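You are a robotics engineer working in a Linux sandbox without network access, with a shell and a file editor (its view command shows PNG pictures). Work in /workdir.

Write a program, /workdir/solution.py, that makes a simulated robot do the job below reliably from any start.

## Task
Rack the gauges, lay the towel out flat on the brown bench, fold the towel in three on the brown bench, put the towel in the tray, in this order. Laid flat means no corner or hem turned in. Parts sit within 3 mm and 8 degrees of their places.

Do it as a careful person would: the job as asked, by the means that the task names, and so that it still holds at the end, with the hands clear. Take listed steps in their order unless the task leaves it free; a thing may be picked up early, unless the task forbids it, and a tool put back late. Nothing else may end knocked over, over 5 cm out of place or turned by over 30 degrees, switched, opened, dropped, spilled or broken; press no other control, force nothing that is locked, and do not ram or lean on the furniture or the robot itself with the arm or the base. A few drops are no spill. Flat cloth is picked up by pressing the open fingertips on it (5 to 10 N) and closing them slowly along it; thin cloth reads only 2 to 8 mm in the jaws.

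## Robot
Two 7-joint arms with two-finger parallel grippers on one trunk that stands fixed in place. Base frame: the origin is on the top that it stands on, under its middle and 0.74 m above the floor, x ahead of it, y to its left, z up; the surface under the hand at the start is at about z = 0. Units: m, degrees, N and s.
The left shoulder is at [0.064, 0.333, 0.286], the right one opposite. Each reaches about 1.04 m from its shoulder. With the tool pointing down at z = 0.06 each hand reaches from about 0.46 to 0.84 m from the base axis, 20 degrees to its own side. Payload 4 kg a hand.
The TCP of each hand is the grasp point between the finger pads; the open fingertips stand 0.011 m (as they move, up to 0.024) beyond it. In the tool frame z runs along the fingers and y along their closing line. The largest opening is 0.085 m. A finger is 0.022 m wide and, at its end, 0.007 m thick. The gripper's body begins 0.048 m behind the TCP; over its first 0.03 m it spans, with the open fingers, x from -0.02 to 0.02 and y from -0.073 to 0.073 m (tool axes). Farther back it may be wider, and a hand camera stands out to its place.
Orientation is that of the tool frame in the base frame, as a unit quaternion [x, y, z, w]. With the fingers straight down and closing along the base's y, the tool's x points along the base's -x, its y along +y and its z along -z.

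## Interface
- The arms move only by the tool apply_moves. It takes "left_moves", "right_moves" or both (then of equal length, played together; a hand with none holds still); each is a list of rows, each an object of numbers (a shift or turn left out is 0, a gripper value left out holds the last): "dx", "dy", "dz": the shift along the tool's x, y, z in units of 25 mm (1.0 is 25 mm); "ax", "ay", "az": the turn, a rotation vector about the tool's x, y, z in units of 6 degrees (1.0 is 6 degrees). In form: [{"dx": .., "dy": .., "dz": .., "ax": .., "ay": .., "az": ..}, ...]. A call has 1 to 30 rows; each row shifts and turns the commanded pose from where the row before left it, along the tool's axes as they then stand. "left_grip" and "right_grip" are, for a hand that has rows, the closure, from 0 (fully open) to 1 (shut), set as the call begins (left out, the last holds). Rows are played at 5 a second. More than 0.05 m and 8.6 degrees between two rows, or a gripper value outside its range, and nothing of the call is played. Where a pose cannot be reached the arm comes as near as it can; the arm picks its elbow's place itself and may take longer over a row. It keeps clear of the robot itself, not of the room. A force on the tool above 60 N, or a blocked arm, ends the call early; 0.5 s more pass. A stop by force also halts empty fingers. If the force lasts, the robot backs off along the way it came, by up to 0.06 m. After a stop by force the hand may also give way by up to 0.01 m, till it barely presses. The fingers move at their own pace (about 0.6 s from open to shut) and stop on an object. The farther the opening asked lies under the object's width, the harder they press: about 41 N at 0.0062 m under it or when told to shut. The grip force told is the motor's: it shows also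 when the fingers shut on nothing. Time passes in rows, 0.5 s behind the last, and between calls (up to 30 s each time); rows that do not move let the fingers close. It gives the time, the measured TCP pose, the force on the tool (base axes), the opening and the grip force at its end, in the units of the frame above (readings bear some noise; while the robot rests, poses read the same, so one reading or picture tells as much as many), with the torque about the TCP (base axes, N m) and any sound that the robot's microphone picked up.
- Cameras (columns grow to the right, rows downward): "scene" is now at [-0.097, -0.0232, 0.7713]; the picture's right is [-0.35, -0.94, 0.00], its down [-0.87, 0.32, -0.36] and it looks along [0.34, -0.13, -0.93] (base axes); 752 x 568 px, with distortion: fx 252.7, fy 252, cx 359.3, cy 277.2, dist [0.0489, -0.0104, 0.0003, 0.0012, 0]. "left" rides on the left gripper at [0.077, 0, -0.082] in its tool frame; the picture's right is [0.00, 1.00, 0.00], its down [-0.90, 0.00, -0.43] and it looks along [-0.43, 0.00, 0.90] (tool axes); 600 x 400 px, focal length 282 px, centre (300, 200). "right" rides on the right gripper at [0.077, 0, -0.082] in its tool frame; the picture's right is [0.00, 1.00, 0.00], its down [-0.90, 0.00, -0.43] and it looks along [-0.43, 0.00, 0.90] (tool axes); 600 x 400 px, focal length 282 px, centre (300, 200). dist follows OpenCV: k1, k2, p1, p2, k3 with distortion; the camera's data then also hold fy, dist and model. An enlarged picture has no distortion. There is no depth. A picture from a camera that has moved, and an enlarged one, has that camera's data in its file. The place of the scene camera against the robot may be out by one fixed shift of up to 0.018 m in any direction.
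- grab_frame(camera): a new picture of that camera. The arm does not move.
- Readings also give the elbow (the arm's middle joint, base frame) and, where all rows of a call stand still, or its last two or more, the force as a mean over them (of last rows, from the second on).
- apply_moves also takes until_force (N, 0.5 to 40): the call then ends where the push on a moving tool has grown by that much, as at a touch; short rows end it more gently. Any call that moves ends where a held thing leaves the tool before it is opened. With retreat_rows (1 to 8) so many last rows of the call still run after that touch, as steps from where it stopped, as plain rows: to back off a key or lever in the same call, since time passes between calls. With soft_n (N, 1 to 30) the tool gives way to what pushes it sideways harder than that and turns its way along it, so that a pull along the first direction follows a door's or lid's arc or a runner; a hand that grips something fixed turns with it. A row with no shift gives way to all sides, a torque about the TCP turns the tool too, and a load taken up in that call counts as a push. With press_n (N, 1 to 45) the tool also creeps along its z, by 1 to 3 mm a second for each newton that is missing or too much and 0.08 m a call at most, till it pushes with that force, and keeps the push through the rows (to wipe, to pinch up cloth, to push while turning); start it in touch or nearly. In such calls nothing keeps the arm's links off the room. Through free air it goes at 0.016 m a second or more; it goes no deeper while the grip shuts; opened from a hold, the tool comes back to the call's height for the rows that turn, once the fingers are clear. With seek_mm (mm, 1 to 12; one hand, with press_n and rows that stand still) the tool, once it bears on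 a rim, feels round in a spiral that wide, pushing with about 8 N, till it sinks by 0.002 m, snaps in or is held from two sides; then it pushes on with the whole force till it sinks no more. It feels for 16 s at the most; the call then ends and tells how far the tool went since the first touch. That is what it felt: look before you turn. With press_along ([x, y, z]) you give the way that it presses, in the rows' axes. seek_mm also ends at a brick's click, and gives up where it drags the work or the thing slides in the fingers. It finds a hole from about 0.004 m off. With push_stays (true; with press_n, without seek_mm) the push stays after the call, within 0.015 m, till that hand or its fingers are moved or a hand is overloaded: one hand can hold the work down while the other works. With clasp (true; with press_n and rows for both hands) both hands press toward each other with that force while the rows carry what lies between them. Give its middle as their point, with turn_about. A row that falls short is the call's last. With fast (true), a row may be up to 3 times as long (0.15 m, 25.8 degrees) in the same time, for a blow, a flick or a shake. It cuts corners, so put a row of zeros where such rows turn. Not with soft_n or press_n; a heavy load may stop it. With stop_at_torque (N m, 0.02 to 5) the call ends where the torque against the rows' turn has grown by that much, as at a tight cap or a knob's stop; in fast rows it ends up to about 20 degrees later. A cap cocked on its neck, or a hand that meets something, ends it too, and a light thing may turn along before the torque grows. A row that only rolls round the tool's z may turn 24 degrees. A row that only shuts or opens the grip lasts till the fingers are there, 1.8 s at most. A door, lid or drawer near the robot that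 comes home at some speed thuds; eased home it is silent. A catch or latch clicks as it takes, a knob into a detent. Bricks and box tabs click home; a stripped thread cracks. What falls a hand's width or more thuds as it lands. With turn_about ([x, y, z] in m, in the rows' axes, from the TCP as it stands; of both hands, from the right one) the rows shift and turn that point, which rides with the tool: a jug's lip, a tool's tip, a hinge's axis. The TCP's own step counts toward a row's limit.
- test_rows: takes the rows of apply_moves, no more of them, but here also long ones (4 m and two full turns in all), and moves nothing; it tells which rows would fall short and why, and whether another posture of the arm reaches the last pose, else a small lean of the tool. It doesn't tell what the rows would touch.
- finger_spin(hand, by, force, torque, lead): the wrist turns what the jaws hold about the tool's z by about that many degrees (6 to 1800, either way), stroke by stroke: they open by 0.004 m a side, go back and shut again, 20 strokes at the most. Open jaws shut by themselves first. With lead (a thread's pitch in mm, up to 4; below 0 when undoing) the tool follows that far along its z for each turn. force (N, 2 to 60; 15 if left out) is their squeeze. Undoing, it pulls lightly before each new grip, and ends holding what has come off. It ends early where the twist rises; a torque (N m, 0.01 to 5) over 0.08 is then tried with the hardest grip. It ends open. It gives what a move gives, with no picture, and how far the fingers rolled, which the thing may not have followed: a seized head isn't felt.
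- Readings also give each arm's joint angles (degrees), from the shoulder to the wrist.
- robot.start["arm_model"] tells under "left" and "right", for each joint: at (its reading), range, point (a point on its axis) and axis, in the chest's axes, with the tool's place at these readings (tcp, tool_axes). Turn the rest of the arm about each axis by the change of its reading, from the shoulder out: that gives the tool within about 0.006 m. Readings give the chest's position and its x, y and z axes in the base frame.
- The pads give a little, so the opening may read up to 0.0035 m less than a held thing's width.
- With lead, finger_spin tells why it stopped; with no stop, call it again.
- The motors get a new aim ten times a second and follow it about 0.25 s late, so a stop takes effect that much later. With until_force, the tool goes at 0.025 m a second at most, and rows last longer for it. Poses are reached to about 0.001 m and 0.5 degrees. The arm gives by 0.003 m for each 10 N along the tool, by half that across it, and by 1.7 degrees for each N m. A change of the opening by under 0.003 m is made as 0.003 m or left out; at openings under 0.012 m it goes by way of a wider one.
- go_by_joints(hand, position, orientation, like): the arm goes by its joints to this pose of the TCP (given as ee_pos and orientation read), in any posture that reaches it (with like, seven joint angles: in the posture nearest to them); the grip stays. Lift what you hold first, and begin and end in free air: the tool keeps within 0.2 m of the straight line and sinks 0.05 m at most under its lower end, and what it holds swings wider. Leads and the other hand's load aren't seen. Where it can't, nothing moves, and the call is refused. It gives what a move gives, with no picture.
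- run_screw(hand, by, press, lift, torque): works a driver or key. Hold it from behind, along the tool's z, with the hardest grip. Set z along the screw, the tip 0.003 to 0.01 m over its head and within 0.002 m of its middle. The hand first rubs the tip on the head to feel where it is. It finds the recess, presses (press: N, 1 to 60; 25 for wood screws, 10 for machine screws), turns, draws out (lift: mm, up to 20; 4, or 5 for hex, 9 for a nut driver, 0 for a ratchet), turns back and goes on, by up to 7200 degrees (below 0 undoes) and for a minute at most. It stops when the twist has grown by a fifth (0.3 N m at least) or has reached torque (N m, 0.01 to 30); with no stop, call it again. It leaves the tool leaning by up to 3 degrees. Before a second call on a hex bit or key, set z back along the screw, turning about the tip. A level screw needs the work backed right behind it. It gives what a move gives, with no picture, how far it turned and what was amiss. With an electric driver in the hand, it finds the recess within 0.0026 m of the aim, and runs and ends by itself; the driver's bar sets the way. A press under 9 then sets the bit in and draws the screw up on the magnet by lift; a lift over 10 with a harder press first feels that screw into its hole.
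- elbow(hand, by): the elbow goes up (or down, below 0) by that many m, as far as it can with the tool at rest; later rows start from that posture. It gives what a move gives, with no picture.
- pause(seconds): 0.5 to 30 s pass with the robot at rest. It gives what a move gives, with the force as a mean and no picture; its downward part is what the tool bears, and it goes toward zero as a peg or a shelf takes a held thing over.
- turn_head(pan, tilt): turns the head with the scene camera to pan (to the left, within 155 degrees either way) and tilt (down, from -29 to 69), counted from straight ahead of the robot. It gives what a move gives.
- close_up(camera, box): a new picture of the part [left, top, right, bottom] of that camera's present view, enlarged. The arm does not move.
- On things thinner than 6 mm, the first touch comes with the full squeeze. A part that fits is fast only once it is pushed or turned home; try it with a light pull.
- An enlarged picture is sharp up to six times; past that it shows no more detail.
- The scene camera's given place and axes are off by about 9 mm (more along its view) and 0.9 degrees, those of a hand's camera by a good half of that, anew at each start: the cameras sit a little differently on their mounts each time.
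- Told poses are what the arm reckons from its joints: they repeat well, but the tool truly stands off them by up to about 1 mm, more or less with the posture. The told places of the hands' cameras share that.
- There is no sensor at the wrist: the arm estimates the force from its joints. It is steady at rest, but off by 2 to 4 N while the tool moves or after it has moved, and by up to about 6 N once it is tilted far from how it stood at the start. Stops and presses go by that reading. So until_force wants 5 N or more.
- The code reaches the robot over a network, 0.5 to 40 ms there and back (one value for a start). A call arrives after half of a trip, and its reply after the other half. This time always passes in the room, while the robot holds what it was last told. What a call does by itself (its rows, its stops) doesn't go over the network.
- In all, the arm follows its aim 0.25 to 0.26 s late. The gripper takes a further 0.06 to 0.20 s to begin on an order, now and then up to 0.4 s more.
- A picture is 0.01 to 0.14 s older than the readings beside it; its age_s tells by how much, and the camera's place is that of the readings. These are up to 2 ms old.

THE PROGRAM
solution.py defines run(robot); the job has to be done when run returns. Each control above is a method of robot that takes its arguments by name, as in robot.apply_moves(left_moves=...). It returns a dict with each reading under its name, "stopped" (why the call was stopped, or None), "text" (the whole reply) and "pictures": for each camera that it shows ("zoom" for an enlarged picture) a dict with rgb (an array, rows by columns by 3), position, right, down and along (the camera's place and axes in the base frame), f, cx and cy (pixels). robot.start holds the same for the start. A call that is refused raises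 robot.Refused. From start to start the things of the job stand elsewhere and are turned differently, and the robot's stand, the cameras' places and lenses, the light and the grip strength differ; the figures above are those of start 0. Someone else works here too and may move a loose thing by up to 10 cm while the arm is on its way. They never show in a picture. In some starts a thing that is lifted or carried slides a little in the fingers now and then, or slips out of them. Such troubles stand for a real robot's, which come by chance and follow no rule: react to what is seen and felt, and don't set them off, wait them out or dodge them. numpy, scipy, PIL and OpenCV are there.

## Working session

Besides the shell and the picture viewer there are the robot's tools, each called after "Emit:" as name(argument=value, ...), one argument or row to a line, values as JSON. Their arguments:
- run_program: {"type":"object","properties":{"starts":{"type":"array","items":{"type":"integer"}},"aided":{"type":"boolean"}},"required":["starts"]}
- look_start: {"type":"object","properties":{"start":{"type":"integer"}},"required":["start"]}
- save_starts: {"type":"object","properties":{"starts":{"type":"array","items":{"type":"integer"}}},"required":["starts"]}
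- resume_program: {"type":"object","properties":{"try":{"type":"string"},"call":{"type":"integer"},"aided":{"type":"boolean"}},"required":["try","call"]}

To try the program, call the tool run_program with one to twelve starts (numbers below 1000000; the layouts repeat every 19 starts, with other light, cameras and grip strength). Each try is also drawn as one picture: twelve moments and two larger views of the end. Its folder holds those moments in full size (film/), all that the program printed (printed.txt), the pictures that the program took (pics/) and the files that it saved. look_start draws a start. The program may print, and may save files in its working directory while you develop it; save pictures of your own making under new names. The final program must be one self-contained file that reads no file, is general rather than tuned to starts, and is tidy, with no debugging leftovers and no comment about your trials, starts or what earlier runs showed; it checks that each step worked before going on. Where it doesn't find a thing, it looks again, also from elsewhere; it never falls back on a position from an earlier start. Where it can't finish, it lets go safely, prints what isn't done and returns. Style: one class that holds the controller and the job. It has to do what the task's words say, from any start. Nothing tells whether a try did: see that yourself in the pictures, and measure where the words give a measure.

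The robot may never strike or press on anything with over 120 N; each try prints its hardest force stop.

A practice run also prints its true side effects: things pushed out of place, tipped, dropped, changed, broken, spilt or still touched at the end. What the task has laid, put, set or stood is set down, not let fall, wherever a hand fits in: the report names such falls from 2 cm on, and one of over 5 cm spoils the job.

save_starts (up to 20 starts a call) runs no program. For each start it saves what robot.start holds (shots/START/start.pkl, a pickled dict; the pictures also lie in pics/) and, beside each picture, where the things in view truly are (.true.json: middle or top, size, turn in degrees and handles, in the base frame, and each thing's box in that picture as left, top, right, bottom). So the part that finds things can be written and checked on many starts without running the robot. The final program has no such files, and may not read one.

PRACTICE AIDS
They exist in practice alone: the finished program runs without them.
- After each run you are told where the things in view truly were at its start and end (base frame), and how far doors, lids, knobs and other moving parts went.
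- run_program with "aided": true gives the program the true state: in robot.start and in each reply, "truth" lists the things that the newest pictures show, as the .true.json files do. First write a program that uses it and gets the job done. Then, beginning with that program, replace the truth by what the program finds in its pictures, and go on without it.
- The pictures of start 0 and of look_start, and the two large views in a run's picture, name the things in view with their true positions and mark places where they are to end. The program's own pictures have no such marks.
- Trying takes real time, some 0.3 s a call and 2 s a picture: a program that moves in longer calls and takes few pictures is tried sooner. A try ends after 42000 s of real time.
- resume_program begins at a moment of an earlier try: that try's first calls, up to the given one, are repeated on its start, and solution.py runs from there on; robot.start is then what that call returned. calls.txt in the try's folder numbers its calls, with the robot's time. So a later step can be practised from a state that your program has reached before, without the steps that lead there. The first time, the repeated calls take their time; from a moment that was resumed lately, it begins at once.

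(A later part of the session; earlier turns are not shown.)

Emit:
run_program(
  starts=[98,110,112,95,101,102,104,105,111,96,99,100],
  aided=true,
)

```text
start 98: the program ran to its end; ended at 939 s after 407 calls; force stops 0; side effects: none; picture: runs/014_start98/film.png
truly, at the start (base frame, m): red plug gauge middle [0.315, -0.075, 0.03], turned -103.0 degrees; green plug gauge middle [0.367, 0.001, 0.03], turned 33.0 degrees; blue plug gauge middle [0.247, 0.044, 0.03], turned 140.0 degrees; white plug gauge middle [0.307, 0.065, 0.03], turned -152.0 degrees; orange plug gauge middle [0.388, -0.117, 0.03], turned 157.0 degrees; black plug gauge middle [0.4, -0.369, 0.03], turned -117.0 degrees; towel middle [0.286, 0.169, 0.02], its own corners [[0.308, 0.087, 0.009], [0.26, 0.127, 0.003], [0.209, 0.314, 0.003], [0.434, 0.261, 0.004]], 36% lying open; brown bench top [0.145, 0.18, 0.0], turned 90.0 degrees; blue tray middle [0.168, 0.566, 0.018], turned 80.0 degrees
truly, at the end (base frame, m): red plug gauge middle [0.235, -0.303, 0.036], turned -103.0 degrees; green plug gauge middle [0.236, -0.26, 0.036], turned -26.0 degrees; blue plug gauge middle [0.236, -0.216, 0.036], turned 170.0 degrees; white plug gauge middle [0.235, -0.171, 0.036], turned 155.0 degrees; orange plug gauge middle [0.234, -0.124, 0.036], turned 134.0 degrees; black plug gauge middle [0.235, -0.074, 0.036], turned -117.0 degrees; towel middle [0.172, 0.57, 0.016], its own corners [[0.297, 0.484, 0.031], [0.031, 0.515, 0.027], [0.053, 0.652, 0.014], [0.313, 0.576, 0.013]], 33% lying open; brown bench top [0.145, 0.18, 0.0], turned 90.0 degrees; tray top [0.166, 0.564, 0.004], turned 81.0 degrees; blue tray middle [0.166, 0.564, 0.018], turned 81.0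 degrees
Done.

start 110: the program ran to its end; ended at 738 s after 341 calls; force stops 0; side effects: none; picture: runs/014_start110/film.png
truly, at the start (base frame, m): red plug gauge middle [0.308, -0.12, 0.03], turned 48.0 degrees; green plug gauge middle [0.289, -0.277, 0.03], turned -129.0 degrees; blue plug gauge middle [0.392, -0.001, 0.03], turned -22.0 degrees; white plug gauge middle [0.418, -0.242, 0.03], turned 157.0 degrees; orange plug gauge middle [0.423, -0.058, 0.03], turned 137.0 degrees; black plug gauge middle [0.36, -0.128, 0.03], turned -157.0 degrees; towel middle [0.328, 0.138, 0.02], its own corners [[0.361, 0.034, 0.003], [0.279, 0.124, 0.003], [0.294, 0.122, 0.041], [0.483, 0.257, 0.003]], 32% lying open; brown bench top [0.145, 0.18, 0.0], turned 90.0 degrees; blue tray middle [0.191, 0.586, 0.018], turned 100.0 degrees
truly, at the end (base frame, m): red plug gauge middle [0.235, -0.304, 0.036], turned 48.0 degrees; green plug gauge middle [0.235, -0.261, 0.036], turned -122.0 degrees; blue plug gauge middle [0.235, -0.216, 0.036], turned -22.0 degrees; white plug gauge middle [0.235, -0.172, 0.036], turned 157.0 degrees; orange plug gauge middle [0.234, -0.124, 0.036], turned 100.0 degrees; black plug gauge middle [0.235, -0.074, 0.036], turned 166.0 degrees; towel middle [0.197, 0.593, 0.013], its own corners [[0.073, 0.487, 0.007], [0.337, 0.532, 0.031], [0.327, 0.663, 0.018], [0.057, 0.63, 0.027]], 37% lying open; brown bench top [0.145, 0.18, 0.0], turned 90.0 degrees; tray top [0.193, 0.589, 0.004], turned 100.0 degrees; blue tray middle [0.193, 0.589, 0.018], turned 100.0 degrees
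Done.

start 112: the program ran to its end; ended at 725 s after 330 calls; force stops 0; side effects: none; picture: runs/014_start112/film.png
truly, at the start (base frame, m): red plug gauge middle [0.36, -0.235, 0.03], turned -120.0 degrees; green plug gauge middle [0.285, -0.272, 0.03], turned 146.0 degrees; blue plug gauge middle [0.436, -0.223, 0.03], turned 68.0 degrees; white plug gauge middle [0.367, -0.11, 0.03], turned -94.0 degrees; orange plug gauge middle [0.413, -0.289, 0.03], turned 91.0 degrees; black plug gauge middle [0.297, -0.378, 0.03], turned 65.0 degrees; towel middle [0.245, 0.239, 0.018], its own corners [[0.275, 0.134, 0.003], [0.2, 0.225, 0.003], [0.195, 0.241, 0.021], [0.403, 0.344, 0.003]], 33% lying open; brown bench top [0.145, 0.18, 0.0], turned 90.0 degrees; blue tray middle [0.256, 0.587, 0.018], turned 93.0 degrees
truly, at the end (base frame, m): red plug gauge middle [0.235, -0.303, 0.036], turned -134.0 degrees; green plug gauge middle [0.235, -0.261, 0.036], turned 169.0 degrees; blue plug gauge middle [0.234, -0.216, 0.036], turned 128.0 degrees; white plug gauge middle [0.235, -0.171, 0.036], turned -133.0 degrees; orange plug gauge middle [0.235, -0.124, 0.036], turned 136.0 degrees; black plug gauge middle [0.234, -0.073, 0.036], turned 39.0 degrees; towel middle [0.26, 0.591, 0.014], its own corners [[0.402, 0.639, 0.015], [0.13, 0.637, 0.031], [0.133, 0.49, 0.007], [0.393, 0.534, 0.037]], 36% lying open; brown bench top [0.145, 0.18, 0.0], turned 90.0 degrees; tray top [0.257, 0.592, 0.004], turned 94.0 degrees; blue tray middle [0.257, 0.592, 0.018], turned 94.0 degrees
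Done.

start 95: the program ran to its end; ended at 1478 s after 725 calls; force stops 0; side effects: none; picture: runs/014_start95/film.png
truly, at the start (base frame, m): red plug gauge middle [0.379, -0.543, 0.03], turned -62.0 degrees; green plug gauge middle [0.334, -0.491, 0.03], turned -141.0 degrees; blue plug gauge middle [0.299, -0.358, 0.03], turned 44.0 degrees; white plug gauge middle [0.323, -0.287, 0.03], turned -49.0 degrees; orange plug gauge middle [0.435, -0.533, 0.03], turned 52.0 degrees; black plug gauge middle [0.397, -0.422, 0.03], turned -169.0 degrees; towel middle [0.264, -0.088, 0.023], its own corners [[0.289, -0.18, 0.003], [0.206, -0.097, 0.003], [0.208, -0.097, 0.058], [0.407, 0.0, 0.049]], 27% lying open; brown bench top [0.145, -0.17, 0.0], turned 90.0 degrees; tray top [0.262, 0.112, 0.004], turned 82.0 degrees; blue tray middle [0.262, 0.112, 0.018], turned 82.0 degrees
truly, at the end (base frame, m): red plug gauge middle [0.234, -0.653, 0.036], turned -129.0 degrees; green plug gauge middle [0.235, -0.609, 0.036], turned 173.0 degrees; blue plug gauge middle [0.235, -0.565, 0.036], turned 46.0 degrees; white plug gauge middle [0.235, -0.52, 0.036], turned -42.0 degrees; orange plug gauge middle [0.235, -0.473, 0.036], turned 119.0 degrees; black plug gauge middle [0.234, -0.423, 0.036], turned 154.0 degrees; towel middle [0.386, -0.045, 0.001], its own corners [[0.422, -0.294, 0.003], [0.18, -0.193, 0.003], [0.344, 0.203, 0.003], [0.54, 0.103, -0.067]], 95% lying open; brown bench top [0.145, -0.17, 0.0], turned 90.0 degrees; tray top [0.382, 0.353, 0.004], turned 82.0 degrees; blue tray middle [0.382, 0.353, 0.018], turned 82.0 degrees
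Stopped: RuntimeError("the towel doesn't come to lie flat")
Stopped: RuntimeError("the tray can't be slid back")
Not done: lay the towel flat, fold it and put it in the tray; check the rack; put the tray back

start 101: the program ran to its end; ended at 705 s after 339 calls; force stops 0; side effects: none; picture: runs/014_start101/film.png
truly, at the start (base frame, m): red plug gauge middle [0.412, -0.355, 0.03], turned -138.0 degrees; green plug gauge middle [0.47, -0.438, 0.03], turned 152.0 degrees; blue plug gauge middle [0.374, -0.414, 0.03], turned -121.0 degrees; white plug gauge middle [0.314, -0.38, 0.03], turned 136.0 degrees; orange plug gauge middle [0.395, -0.69, 0.03], turned -115.0 degrees; black plug gauge middle [0.349, -0.508, 0.03], turned 91.0 degrees; towel middle [0.275, -0.1, 0.021], its own corners [[0.28, -0.195, 0.003], [0.222, -0.099, 0.003], [0.221, -0.089, 0.058], [0.447, -0.033, 0.003]], 29% lying open; brown bench top [0.145, -0.17, 0.0], turned 90.0 degrees; tray top [0.284, 0.092, 0.004], turned 87.0 degrees; blue tray middle [0.284, 0.092, 0.018], turned 87.0 degrees
truly, at the end (base frame, m): red plug gauge middle [0.236, -0.653, 0.036], turned 117.0 degrees; green plug gauge middle [0.235, -0.61, 0.036], turned 138.0 degrees; blue plug gauge middle [0.236, -0.566, 0.036], turned 179.0 degrees; white plug gauge middle [0.235, -0.52, 0.036], turned 143.0 degrees; orange plug gauge middle [0.234, -0.473, 0.036], turned -55.0 degrees; black plug gauge middle [0.234, -0.423, 0.036], turned 54.0 degrees; towel middle [0.281, 0.09, 0.015], its own corners [[0.425, 0.128, 0.017], [0.154, 0.143, 0.012], [0.14, 0.026, 0.025], [0.407, 0.014, 0.032]], 35% lying open; brown bench top [0.145, -0.17, 0.0], turned 90.0 degrees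; tray top [0.285, 0.09, 0.004], turned 87.0 degrees; blue tray middle [0.285, 0.09, 0.018], turned 87.0 degrees
Done.

start 102: the program ran to its end; ended at 878 s after 400 calls; force stops 0; side effects: none; picture: runs/014_start102/film.png
truly, at the start (base frame, m): red plug gauge middle [0.322, -0.44, 0.03], turned -61.0 degrees; green plug gauge middle [0.322, -0.376, 0.03], turned -121.0 degrees; blue plug gauge middle [0.334, -0.627, 0.03], turned 147.0 degrees; white plug gauge middle [0.41, -0.337, 0.03], turned -157.0 degrees; orange plug gauge middle [0.372, -0.573, 0.03], turned -94.0 degrees; black plug gauge middle [0.323, -0.318, 0.03], turned 48.0 degrees; towel middle [0.218, -0.158, 0.023], its own corners [[0.213, -0.253, 0.003], [0.165, -0.151, 0.003], [0.15, -0.147, 0.045], [0.406, -0.094, 0.003]], 29% lying open; brown bench top [0.145, -0.17, 0.0], turned 90.0 degrees; tray top [0.297, 0.148, 0.004], turned 92.0 degrees; blue tray middle [0.297, 0.148, 0.018], turned 92.0 degrees
truly, at the end (base frame, m): red plug gauge middle [0.235, -0.654, 0.036], turned -121.0 degrees; green plug gauge middle [0.234, -0.61, 0.036], turned -114.0 degrees; blue plug gauge middle [0.235, -0.567, 0.036], turned 117.0 degrees; white plug gauge middle [0.234, -0.521, 0.036], turned -150.0 degrees; orange plug gauge middle [0.235, -0.474, 0.036], turned -132.0 degrees; black plug gauge middle [0.234, -0.423, 0.036], turned 79.0 degrees; towel middle [0.296, 0.133, 0.016], its own corners [[0.422, 0.206, 0.014], [0.15, 0.169, 0.019], [0.165, 0.068, 0.033], [0.435, 0.087, 0.032]], 32% lying open; brown bench top [0.145, -0.17, 0.0], turned 90.0 degrees; tray top [0.298, 0.15, 0.004], turned 92.0 degrees; blue tray middle [0.298, 0.15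, 0.018], turned 92.0 degrees
Done.

start 104: the program ran to its end; ended at 715 s after 335 calls; force stops 0; side effects: none; picture: runs/014_start104/film.png
truly, at the start (base frame, m): red plug gauge middle [0.228, -0.331, 0.03], turned 75.0 degrees; green plug gauge middle [0.36, -0.725, 0.03], turned -27.0 degrees; blue plug gauge middle [0.367, -0.241, 0.03], turned -100.0 degrees; white plug gauge middle [0.404, -0.614, 0.03], turned -99.0 degrees; orange plug gauge middle [0.352, -0.319, 0.03], turned 153.0 degrees; black plug gauge middle [0.362, -0.528, 0.03], turned -139.0 degrees; towel middle [0.314, -0.196, 0.019], its own corners [[0.337, -0.302, 0.006], [0.267, -0.216, 0.003], [0.281, -0.205, 0.04], [0.464, -0.085, 0.003]], 31% lying open; brown bench top [0.145, -0.17, 0.0], turned 90.0 degrees; tray top [0.279, 0.11, 0.004], turned 89.0 degrees; blue tray middle [0.279, 0.11, 0.018], turned 89.0 degrees
truly, at the end (base frame, m): red plug gauge middle [0.235, -0.653, 0.036], turned 28.0 degrees; green plug gauge middle [0.235, -0.61, 0.036], turned -65.0 degrees; blue plug gauge middle [0.235, -0.566, 0.036], turned -153.0 degrees; white plug gauge middle [0.235, -0.52, 0.036], turned -145.0 degrees; orange plug gauge middle [0.235, -0.473, 0.036], turned 130.0 degrees; black plug gauge middle [0.234, -0.423, 0.036], turned -169.0 degrees; towel middle [0.279, 0.103, 0.016], its own corners [[0.143, 0.036, 0.028], [0.414, 0.043, 0.039], [0.423, 0.156, 0.014], [0.148, 0.151, 0.029]], 33% lying open; brown bench top [0.145, -0.17, 0.0], turned 90.0 degrees; tray top [0.279, 0.111, 0.004], turned 89.0 degrees; blue tray middle [0.279, 0.111, 0.018], turned 89.0 degrees
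Done.

start 105: the program ran to its end; ended at 726 s after 330 calls; force stops 0; side effects: none; picture: runs/014_start105/film.png
truly, at the start (base frame, m): red plug gauge middle [0.184, -0.146, 0.03], turned -12.0 degrees; green plug gauge middle [0.285, -0.311, 0.03], turned 142.0 degrees; blue plug gauge middle [0.327, -0.215, 0.03], turned 98.0 degrees; white plug gauge middle [0.192, -0.402, 0.03], turned -92.0 degrees; orange plug gauge middle [0.182, -0.291, 0.03], turned 2.0 degrees; black plug gauge middle [0.266, -0.191, 0.03], turned 58.0 degrees; towel middle [0.307, 0.045, 0.02], its own corners [[0.261, -0.048, 0.003], [0.269, 0.055, 0.003], [0.264, 0.055, 0.056], [0.499, 0.032, 0.005]], 31% lying open; brown bench top [0.265, 0.131, 0.0], turned 45.0 degrees; tray top [0.56, 0.242, 0.004], turned 48.0 degrees; blue tray middle [0.56, 0.242, 0.018], turned 48.0 degrees
truly, at the end (base frame, m): red plug gauge middle [-0.012, -0.274, 0.036], turned 125.0 degrees; green plug gauge middle [0.017, -0.244, 0.036], turned 143.0 degrees; blue plug gauge middle [0.049, -0.212, 0.036], turned 59.0 degrees; white plug gauge middle [0.081, -0.181, 0.036], turned -70.0 degrees; orange plug gauge middle [0.114, -0.148, 0.036], turned -28.0 degrees; black plug gauge middle [0.15, -0.112, 0.036], turned 58.0 degrees; towel middle [0.573, 0.243, 0.016], its own corners [[0.713, 0.205, 0.02], [0.509, 0.382, 0.03], [0.445, 0.296, 0.03], [0.646, 0.11, 0.027]], 31% lying open; brown bench top [0.265, 0.131, 0.0], turned 45.0 degrees; tray top [0.56, 0.242, 0.004], turned 48.0 degrees; blue tray middle [0.56, 0.242, 0.018], turned 48.0 degrees
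Done.

start 111: the program ran to its end; ended at 562 s after 265 calls; force stops 0; side effects: none; picture: runs/014_start111/film.png
truly, at the start (base frame, m): red plug gauge middle [0.147, 0.111, 0.03], turned 6.0 degrees; green plug gauge middle [0.157, 0.07, 0.03], turned 26.0 degrees; blue plug gauge middle [0.111, 0.167, 0.03], turned -157.0 degrees; white plug gauge middle [0.135, -0.07, 0.03], turned 100.0 degrees; orange plug gauge middle [0.043, 0.185, 0.03], turned -7.0 degrees; black plug gauge middle [0.188, -0.158, 0.03], turned 57.0 degrees; towel middle [0.24, -0.32, 0.02], its own corners [[0.182, -0.248, 0.003], [0.269, -0.302, 0.003], [0.283, -0.29, 0.064], [0.163, -0.456, 0.005]], 29% lying open; brown bench top [0.305, -0.28, 0.0], turned -90.0 degrees; blue tray middle [0.162, -0.574, 0.018], turned -109.0 degrees
truly, at the end (base frame, m): red plug gauge middle [0.215, 0.203, 0.036], turned 6.0 degrees; green plug gauge middle [0.215, 0.161, 0.036], turned 11.0 degrees; blue plug gauge middle [0.215, 0.116, 0.036], turned 165.0 degrees; white plug gauge middle [0.214, 0.071, 0.036], turned 123.0 degrees; orange plug gauge middle [0.215, 0.023, 0.036], turned -27.0 degrees; black plug gauge middle [0.215, -0.027, 0.036], turned 56.0 degrees; towel middle [0.163, -0.585, 0.014], its own corners [[0.314, -0.552, 0.02], [0.061, -0.462, 0.026], [0.02, -0.588, 0.014], [0.272, -0.672, 0.015]], 37% lying open; brown bench top [0.305, -0.28, 0.0], turned -90.0 degrees; tray top [0.163, -0.579, 0.004], turned -109.0 degrees; blue tray middle [0.163, -0.579, 0.018], turned -109.0 degrees
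Done.

start 96: the program ran to its end; ended at 630 s after 295 calls; force stops 0; side effects: none; picture: runs/014_start96/film.png
truly, at the start (base frame, m): red plug gauge middle [0.412, -0.247, 0.03], turned -120.0 degrees; green plug gauge middle [0.349, -0.336, 0.03], turned 67.0 degrees; blue plug gauge middle [0.317, -0.104, 0.03], turned -162.0 degrees; white plug gauge middle [0.472, -0.171, 0.03], turned -97.0 degrees; orange plug gauge middle [0.434, -0.394, 0.03], turned -122.0 degrees; black plug gauge middle [0.46, -0.01, 0.03], turned -155.0 degrees; towel middle [0.335, 0.159, 0.019], its own corners [[0.37, 0.056, 0.003], [0.289, 0.147, 0.003], [0.303, 0.153, 0.061], [0.491, 0.269, 0.005]], 33% lying open; brown bench top [0.145, 0.13, 0.0], turned 90.0 degrees
truly, at the end (base frame, m): red plug gauge middle [0.235, -0.353, 0.036], turned -111.0 degrees; green plug gauge middle [0.236, -0.31, 0.036], turned 75.0 degrees; blue plug gauge middle [0.235, -0.266, 0.036], turned -133.0 degrees; white plug gauge middle [0.236, -0.221, 0.036], turned -105.0 degrees; orange plug gauge middle [0.235, -0.175, 0.036], turned -121.0 degrees; black plug gauge middle [0.235, -0.124, 0.036], turned -178.0 degrees; towel middle [0.19, 0.553, 0.015], its own corners [[0.334, 0.59, 0.018], [0.061, 0.628, 0.012], [0.04, 0.51, 0.018], [0.305, 0.461, 0.017]], 35% lying open; brown bench top [0.145, 0.13, 0.0], turned 90.0 degrees; tray top [0.191, 0.553, 0.004], turned 80.0 degrees; blue tray middle [0.191, 0.553, 0.018], turned 80.0 degrees
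Done.

start 99: the program ran to its end; ended at 629 s after 304 calls; force stops 0; side effects: none; picture: runs/014_start99/film.png
truly, at the start (base frame, m): red plug gauge middle [0.165, -0.365, 0.03], turned -111.0 degrees; green plug gauge middle [0.375, -0.267, 0.03], turned -114.0 degrees; blue plug gauge middle [0.363, -0.104, 0.03], turned 67.0 degrees; white plug gauge middle [0.33, -0.297, 0.03], turned 87.0 degrees; orange plug gauge middle [0.431, -0.286, 0.03], turned -158.0 degrees; black plug gauge middle [0.372, -0.013, 0.03], turned -163.0 degrees; towel middle [0.243, 0.138, 0.023], its own corners [[0.219, 0.039, 0.008], [0.18, 0.145, 0.004], [0.176, 0.156, 0.033], [0.419, 0.21, 0.003]], 29% lying open; brown bench top [0.145, 0.13, 0.0], turned 90.0 degrees; tray top [0.269, 0.564, 0.004], turned 103.0 degrees
truly, at the end (base frame, m): red plug gauge middle [0.235, -0.354, 0.036], turned -81.0 degrees; green plug gauge middle [0.235, -0.31, 0.036], turned -114.0 degrees; blue plug gauge middle [0.235, -0.266, 0.036], turned 90.0 degrees; white plug gauge middle [0.235, -0.222, 0.036], turned 95.0 degrees; orange plug gauge middle [0.235, -0.175, 0.036], turned -103.0 degrees; black plug gauge middle [0.234, -0.123, 0.036], turned 174.0 degrees; towel middle [0.27, 0.563, 0.014], its own corners [[0.385, 0.65, 0.018], [0.123, 0.576, 0.013], [0.157, 0.46, 0.028], [0.415, 0.522, 0.016]], 35% lying open; brown bench top [0.145, 0.13, 0.0], turned 90.0 degrees; tray top [0.269, 0.567, 0.004], turned 103.0 degrees; blue tray middle [0.269, 0.567, 0.018], turned 103.0 degrees
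Done.

start 100: the program ran to its end; ended at 615 s after 288 calls; force stops 0; side effects: none; picture: runs/014_start100/film.png
truly, at the start (base frame, m): red plug gauge middle [0.339, -0.075, 0.03], turned -78.0 degrees; green plug gauge middle [0.286, -0.317, 0.03], turned -69.0 degrees; blue plug gauge middle [0.288, -0.036, 0.03], turned 52.0 degrees; white plug gauge middle [0.346, -0.027, 0.03], turned -160.0 degrees; orange plug gauge middle [0.433, -0.265, 0.03], turned -81.0 degrees; black plug gauge middle [0.374, -0.198, 0.03], turned -27.0 degrees; towel middle [0.282, 0.107, 0.022], its own corners [[0.322, 0.021, 0.003], [0.255, 0.09, 0.003], [0.264, 0.104, 0.065], [0.405, 0.258, 0.005]], 31% lying open; brown bench top [0.145, 0.13, 0.0], turned 90.0 degrees
truly, at the end (base frame, m): red plug gauge middle [0.235, -0.353, 0.036], turned -54.0 degrees; green plug gauge middle [0.235, -0.311, 0.036], turned -84.0 degrees; blue plug gauge middle [0.235, -0.267, 0.036], turned 0.0 degrees; white plug gauge middle [0.235, -0.222, 0.036], turned 155.0 degrees; orange plug gauge middle [0.235, -0.175, 0.036], turned -35.0 degrees; black plug gauge middle [0.235, -0.124, 0.036], turned -50.0 degrees; towel middle [0.163, 0.571, 0.014], its own corners [[0.294, 0.649, 0.013], [0.024, 0.593, 0.03], [0.053, 0.448, 0.007], [0.313, 0.518, 0.008]], 39% lying open; brown bench top [0.145, 0.13, 0.0], turned 90.0 degrees; tray top [0.161, 0.568, 0.004], turned 103.0 degrees; blue tray middle [0.161, 0.568, 0.018], turned 103.0 degrees
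Done.
```

```bash
cd /workdir; ls; wc -l src/*; ./tw.sh 014/95 | head -150
```

```text
__pycache__
build.sh
dev.py
ed.py
job.py
lg.sh
lib.py
mont.py
pics
runs
shots
solution.py
src
src_010
src_011
src_012
src_014
start0
t_bias.py
t_bias2.py
t_chk.py
t_chk2.py
t_chk3.py
t_col.py
t_corner.py
t_crop.py
t_dry.py
t_find.py
t_fing.py
t_floor.py
t_floor2.py
t_floor3.py
t_floor4.py
t_gap.py
t_gp.py
t_held.py
t_held2.py
t_home.py
t_home2.py
t_home3.py
t_hs.py
t_ind.py
t_lay.py
t_lie.py
t_mock.py
t_pad.py
t_pick.py
t_pick2.py
t_pin.py
t_plan.py
t_plan2.py
t_rack.py
t_room.py
t_route.py
t_seat.py
t_seq.py
t_stow.py
t_stow2.py
t_top.py
t_view.py
tw.sh
v
wrapper.py
    87 src/00_head.py
   146 src/10_geometry.py
   146 src/20_motion.py
   184 src/30_camera.py
   299 src/40_find.py
   340 src/50_gauges.py
   139 src/60_towel_sight.py
   218 src/70_towel_plan.py
   454 src/80_towel.py
     3 src/99_tail.py
  2016 total
== 014/95 Gok@187 slid3 
  c139 v41 a0.30 T0.29 5.3:0.28p r90l270 P3/9 sp273 
  c166 v45 a0.77 T0.78 2.3:0.44e r270l90 P6/4 
  c190 v49 a0.79 T0.81 0.8:0.28e l270r90 P8/4 
  c214 v53 a0.89 T0.92 1.1:0.44e l90r270 P4/4 
  c238 v57 a0.93 T0.94 1.1:0.28e l270r90 P5/4 
  c262 v61 a0.92 T0.94 0.9:0.44e l90r270 P4/4 
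  c286 v65 a0.92 T0.94 1.4:0.28e l270r90 P6/4 
  c310 v69 a0.88 T0.9 1.2:0.44e l90r270 P4/4 
  c334 v73 a0.92 T0.94 1.4:0.28e l270r90 P4/4 
  c358 v77 a0.87 T0.9 0.7:0.44e l90r270 P4/4 
  c382 v81 a0.93 T0.95 1.4:0.28e l270r90 P4/4 
  c406 v85 a0.87 T0.89 0.8:0.44e l90r270 P4/4 
  c430 v89 a0.93 T0.95 1.4:0.28e l270r90 P6/4 
  c454 v93 a0.89 T0.91 1.0:0.44e l270r270 P4/4 
  c478 v97 a0.93 T0.94 1.1:0.28e l270r90 P4/4 
  c502 v101 a0.86 T0.89 0.6:0.44e l90r270 P4/4 
  c526 v105 a0.93 T0.94 1.1:0.28e l270r90 P4/6 
  c550 v109 a0.86 T0.88 1.0:0.44e l90r270 P4/4 
  c574 v113 a0.93 T0.95 1.4:0.28e l270r90 P6/4 
  c598 v117 a0.87 T0.9 1.1:0.44e l270r270 P4/4 
  c622 v121 a0.93 T0.95 1.2:0.28e l270r90 P4/4 
  c646 v125 a0.87 T0.9 1.0:0.44e l90r270 P4/4 
  c670 v129 a0.93 T0.95 1.3:0.28e l270r90 P4/4 
  c694 v133 a0.87 T0.9 0.8:0.44e l90r270 P4/4 ERROR raise RuntimeError(reason) RuntimeError: the towel doesn't come to lie flat ERROR raise RuntimeError(reason) RuntimeError: the tray can't be slid back done@1478 w8659
```

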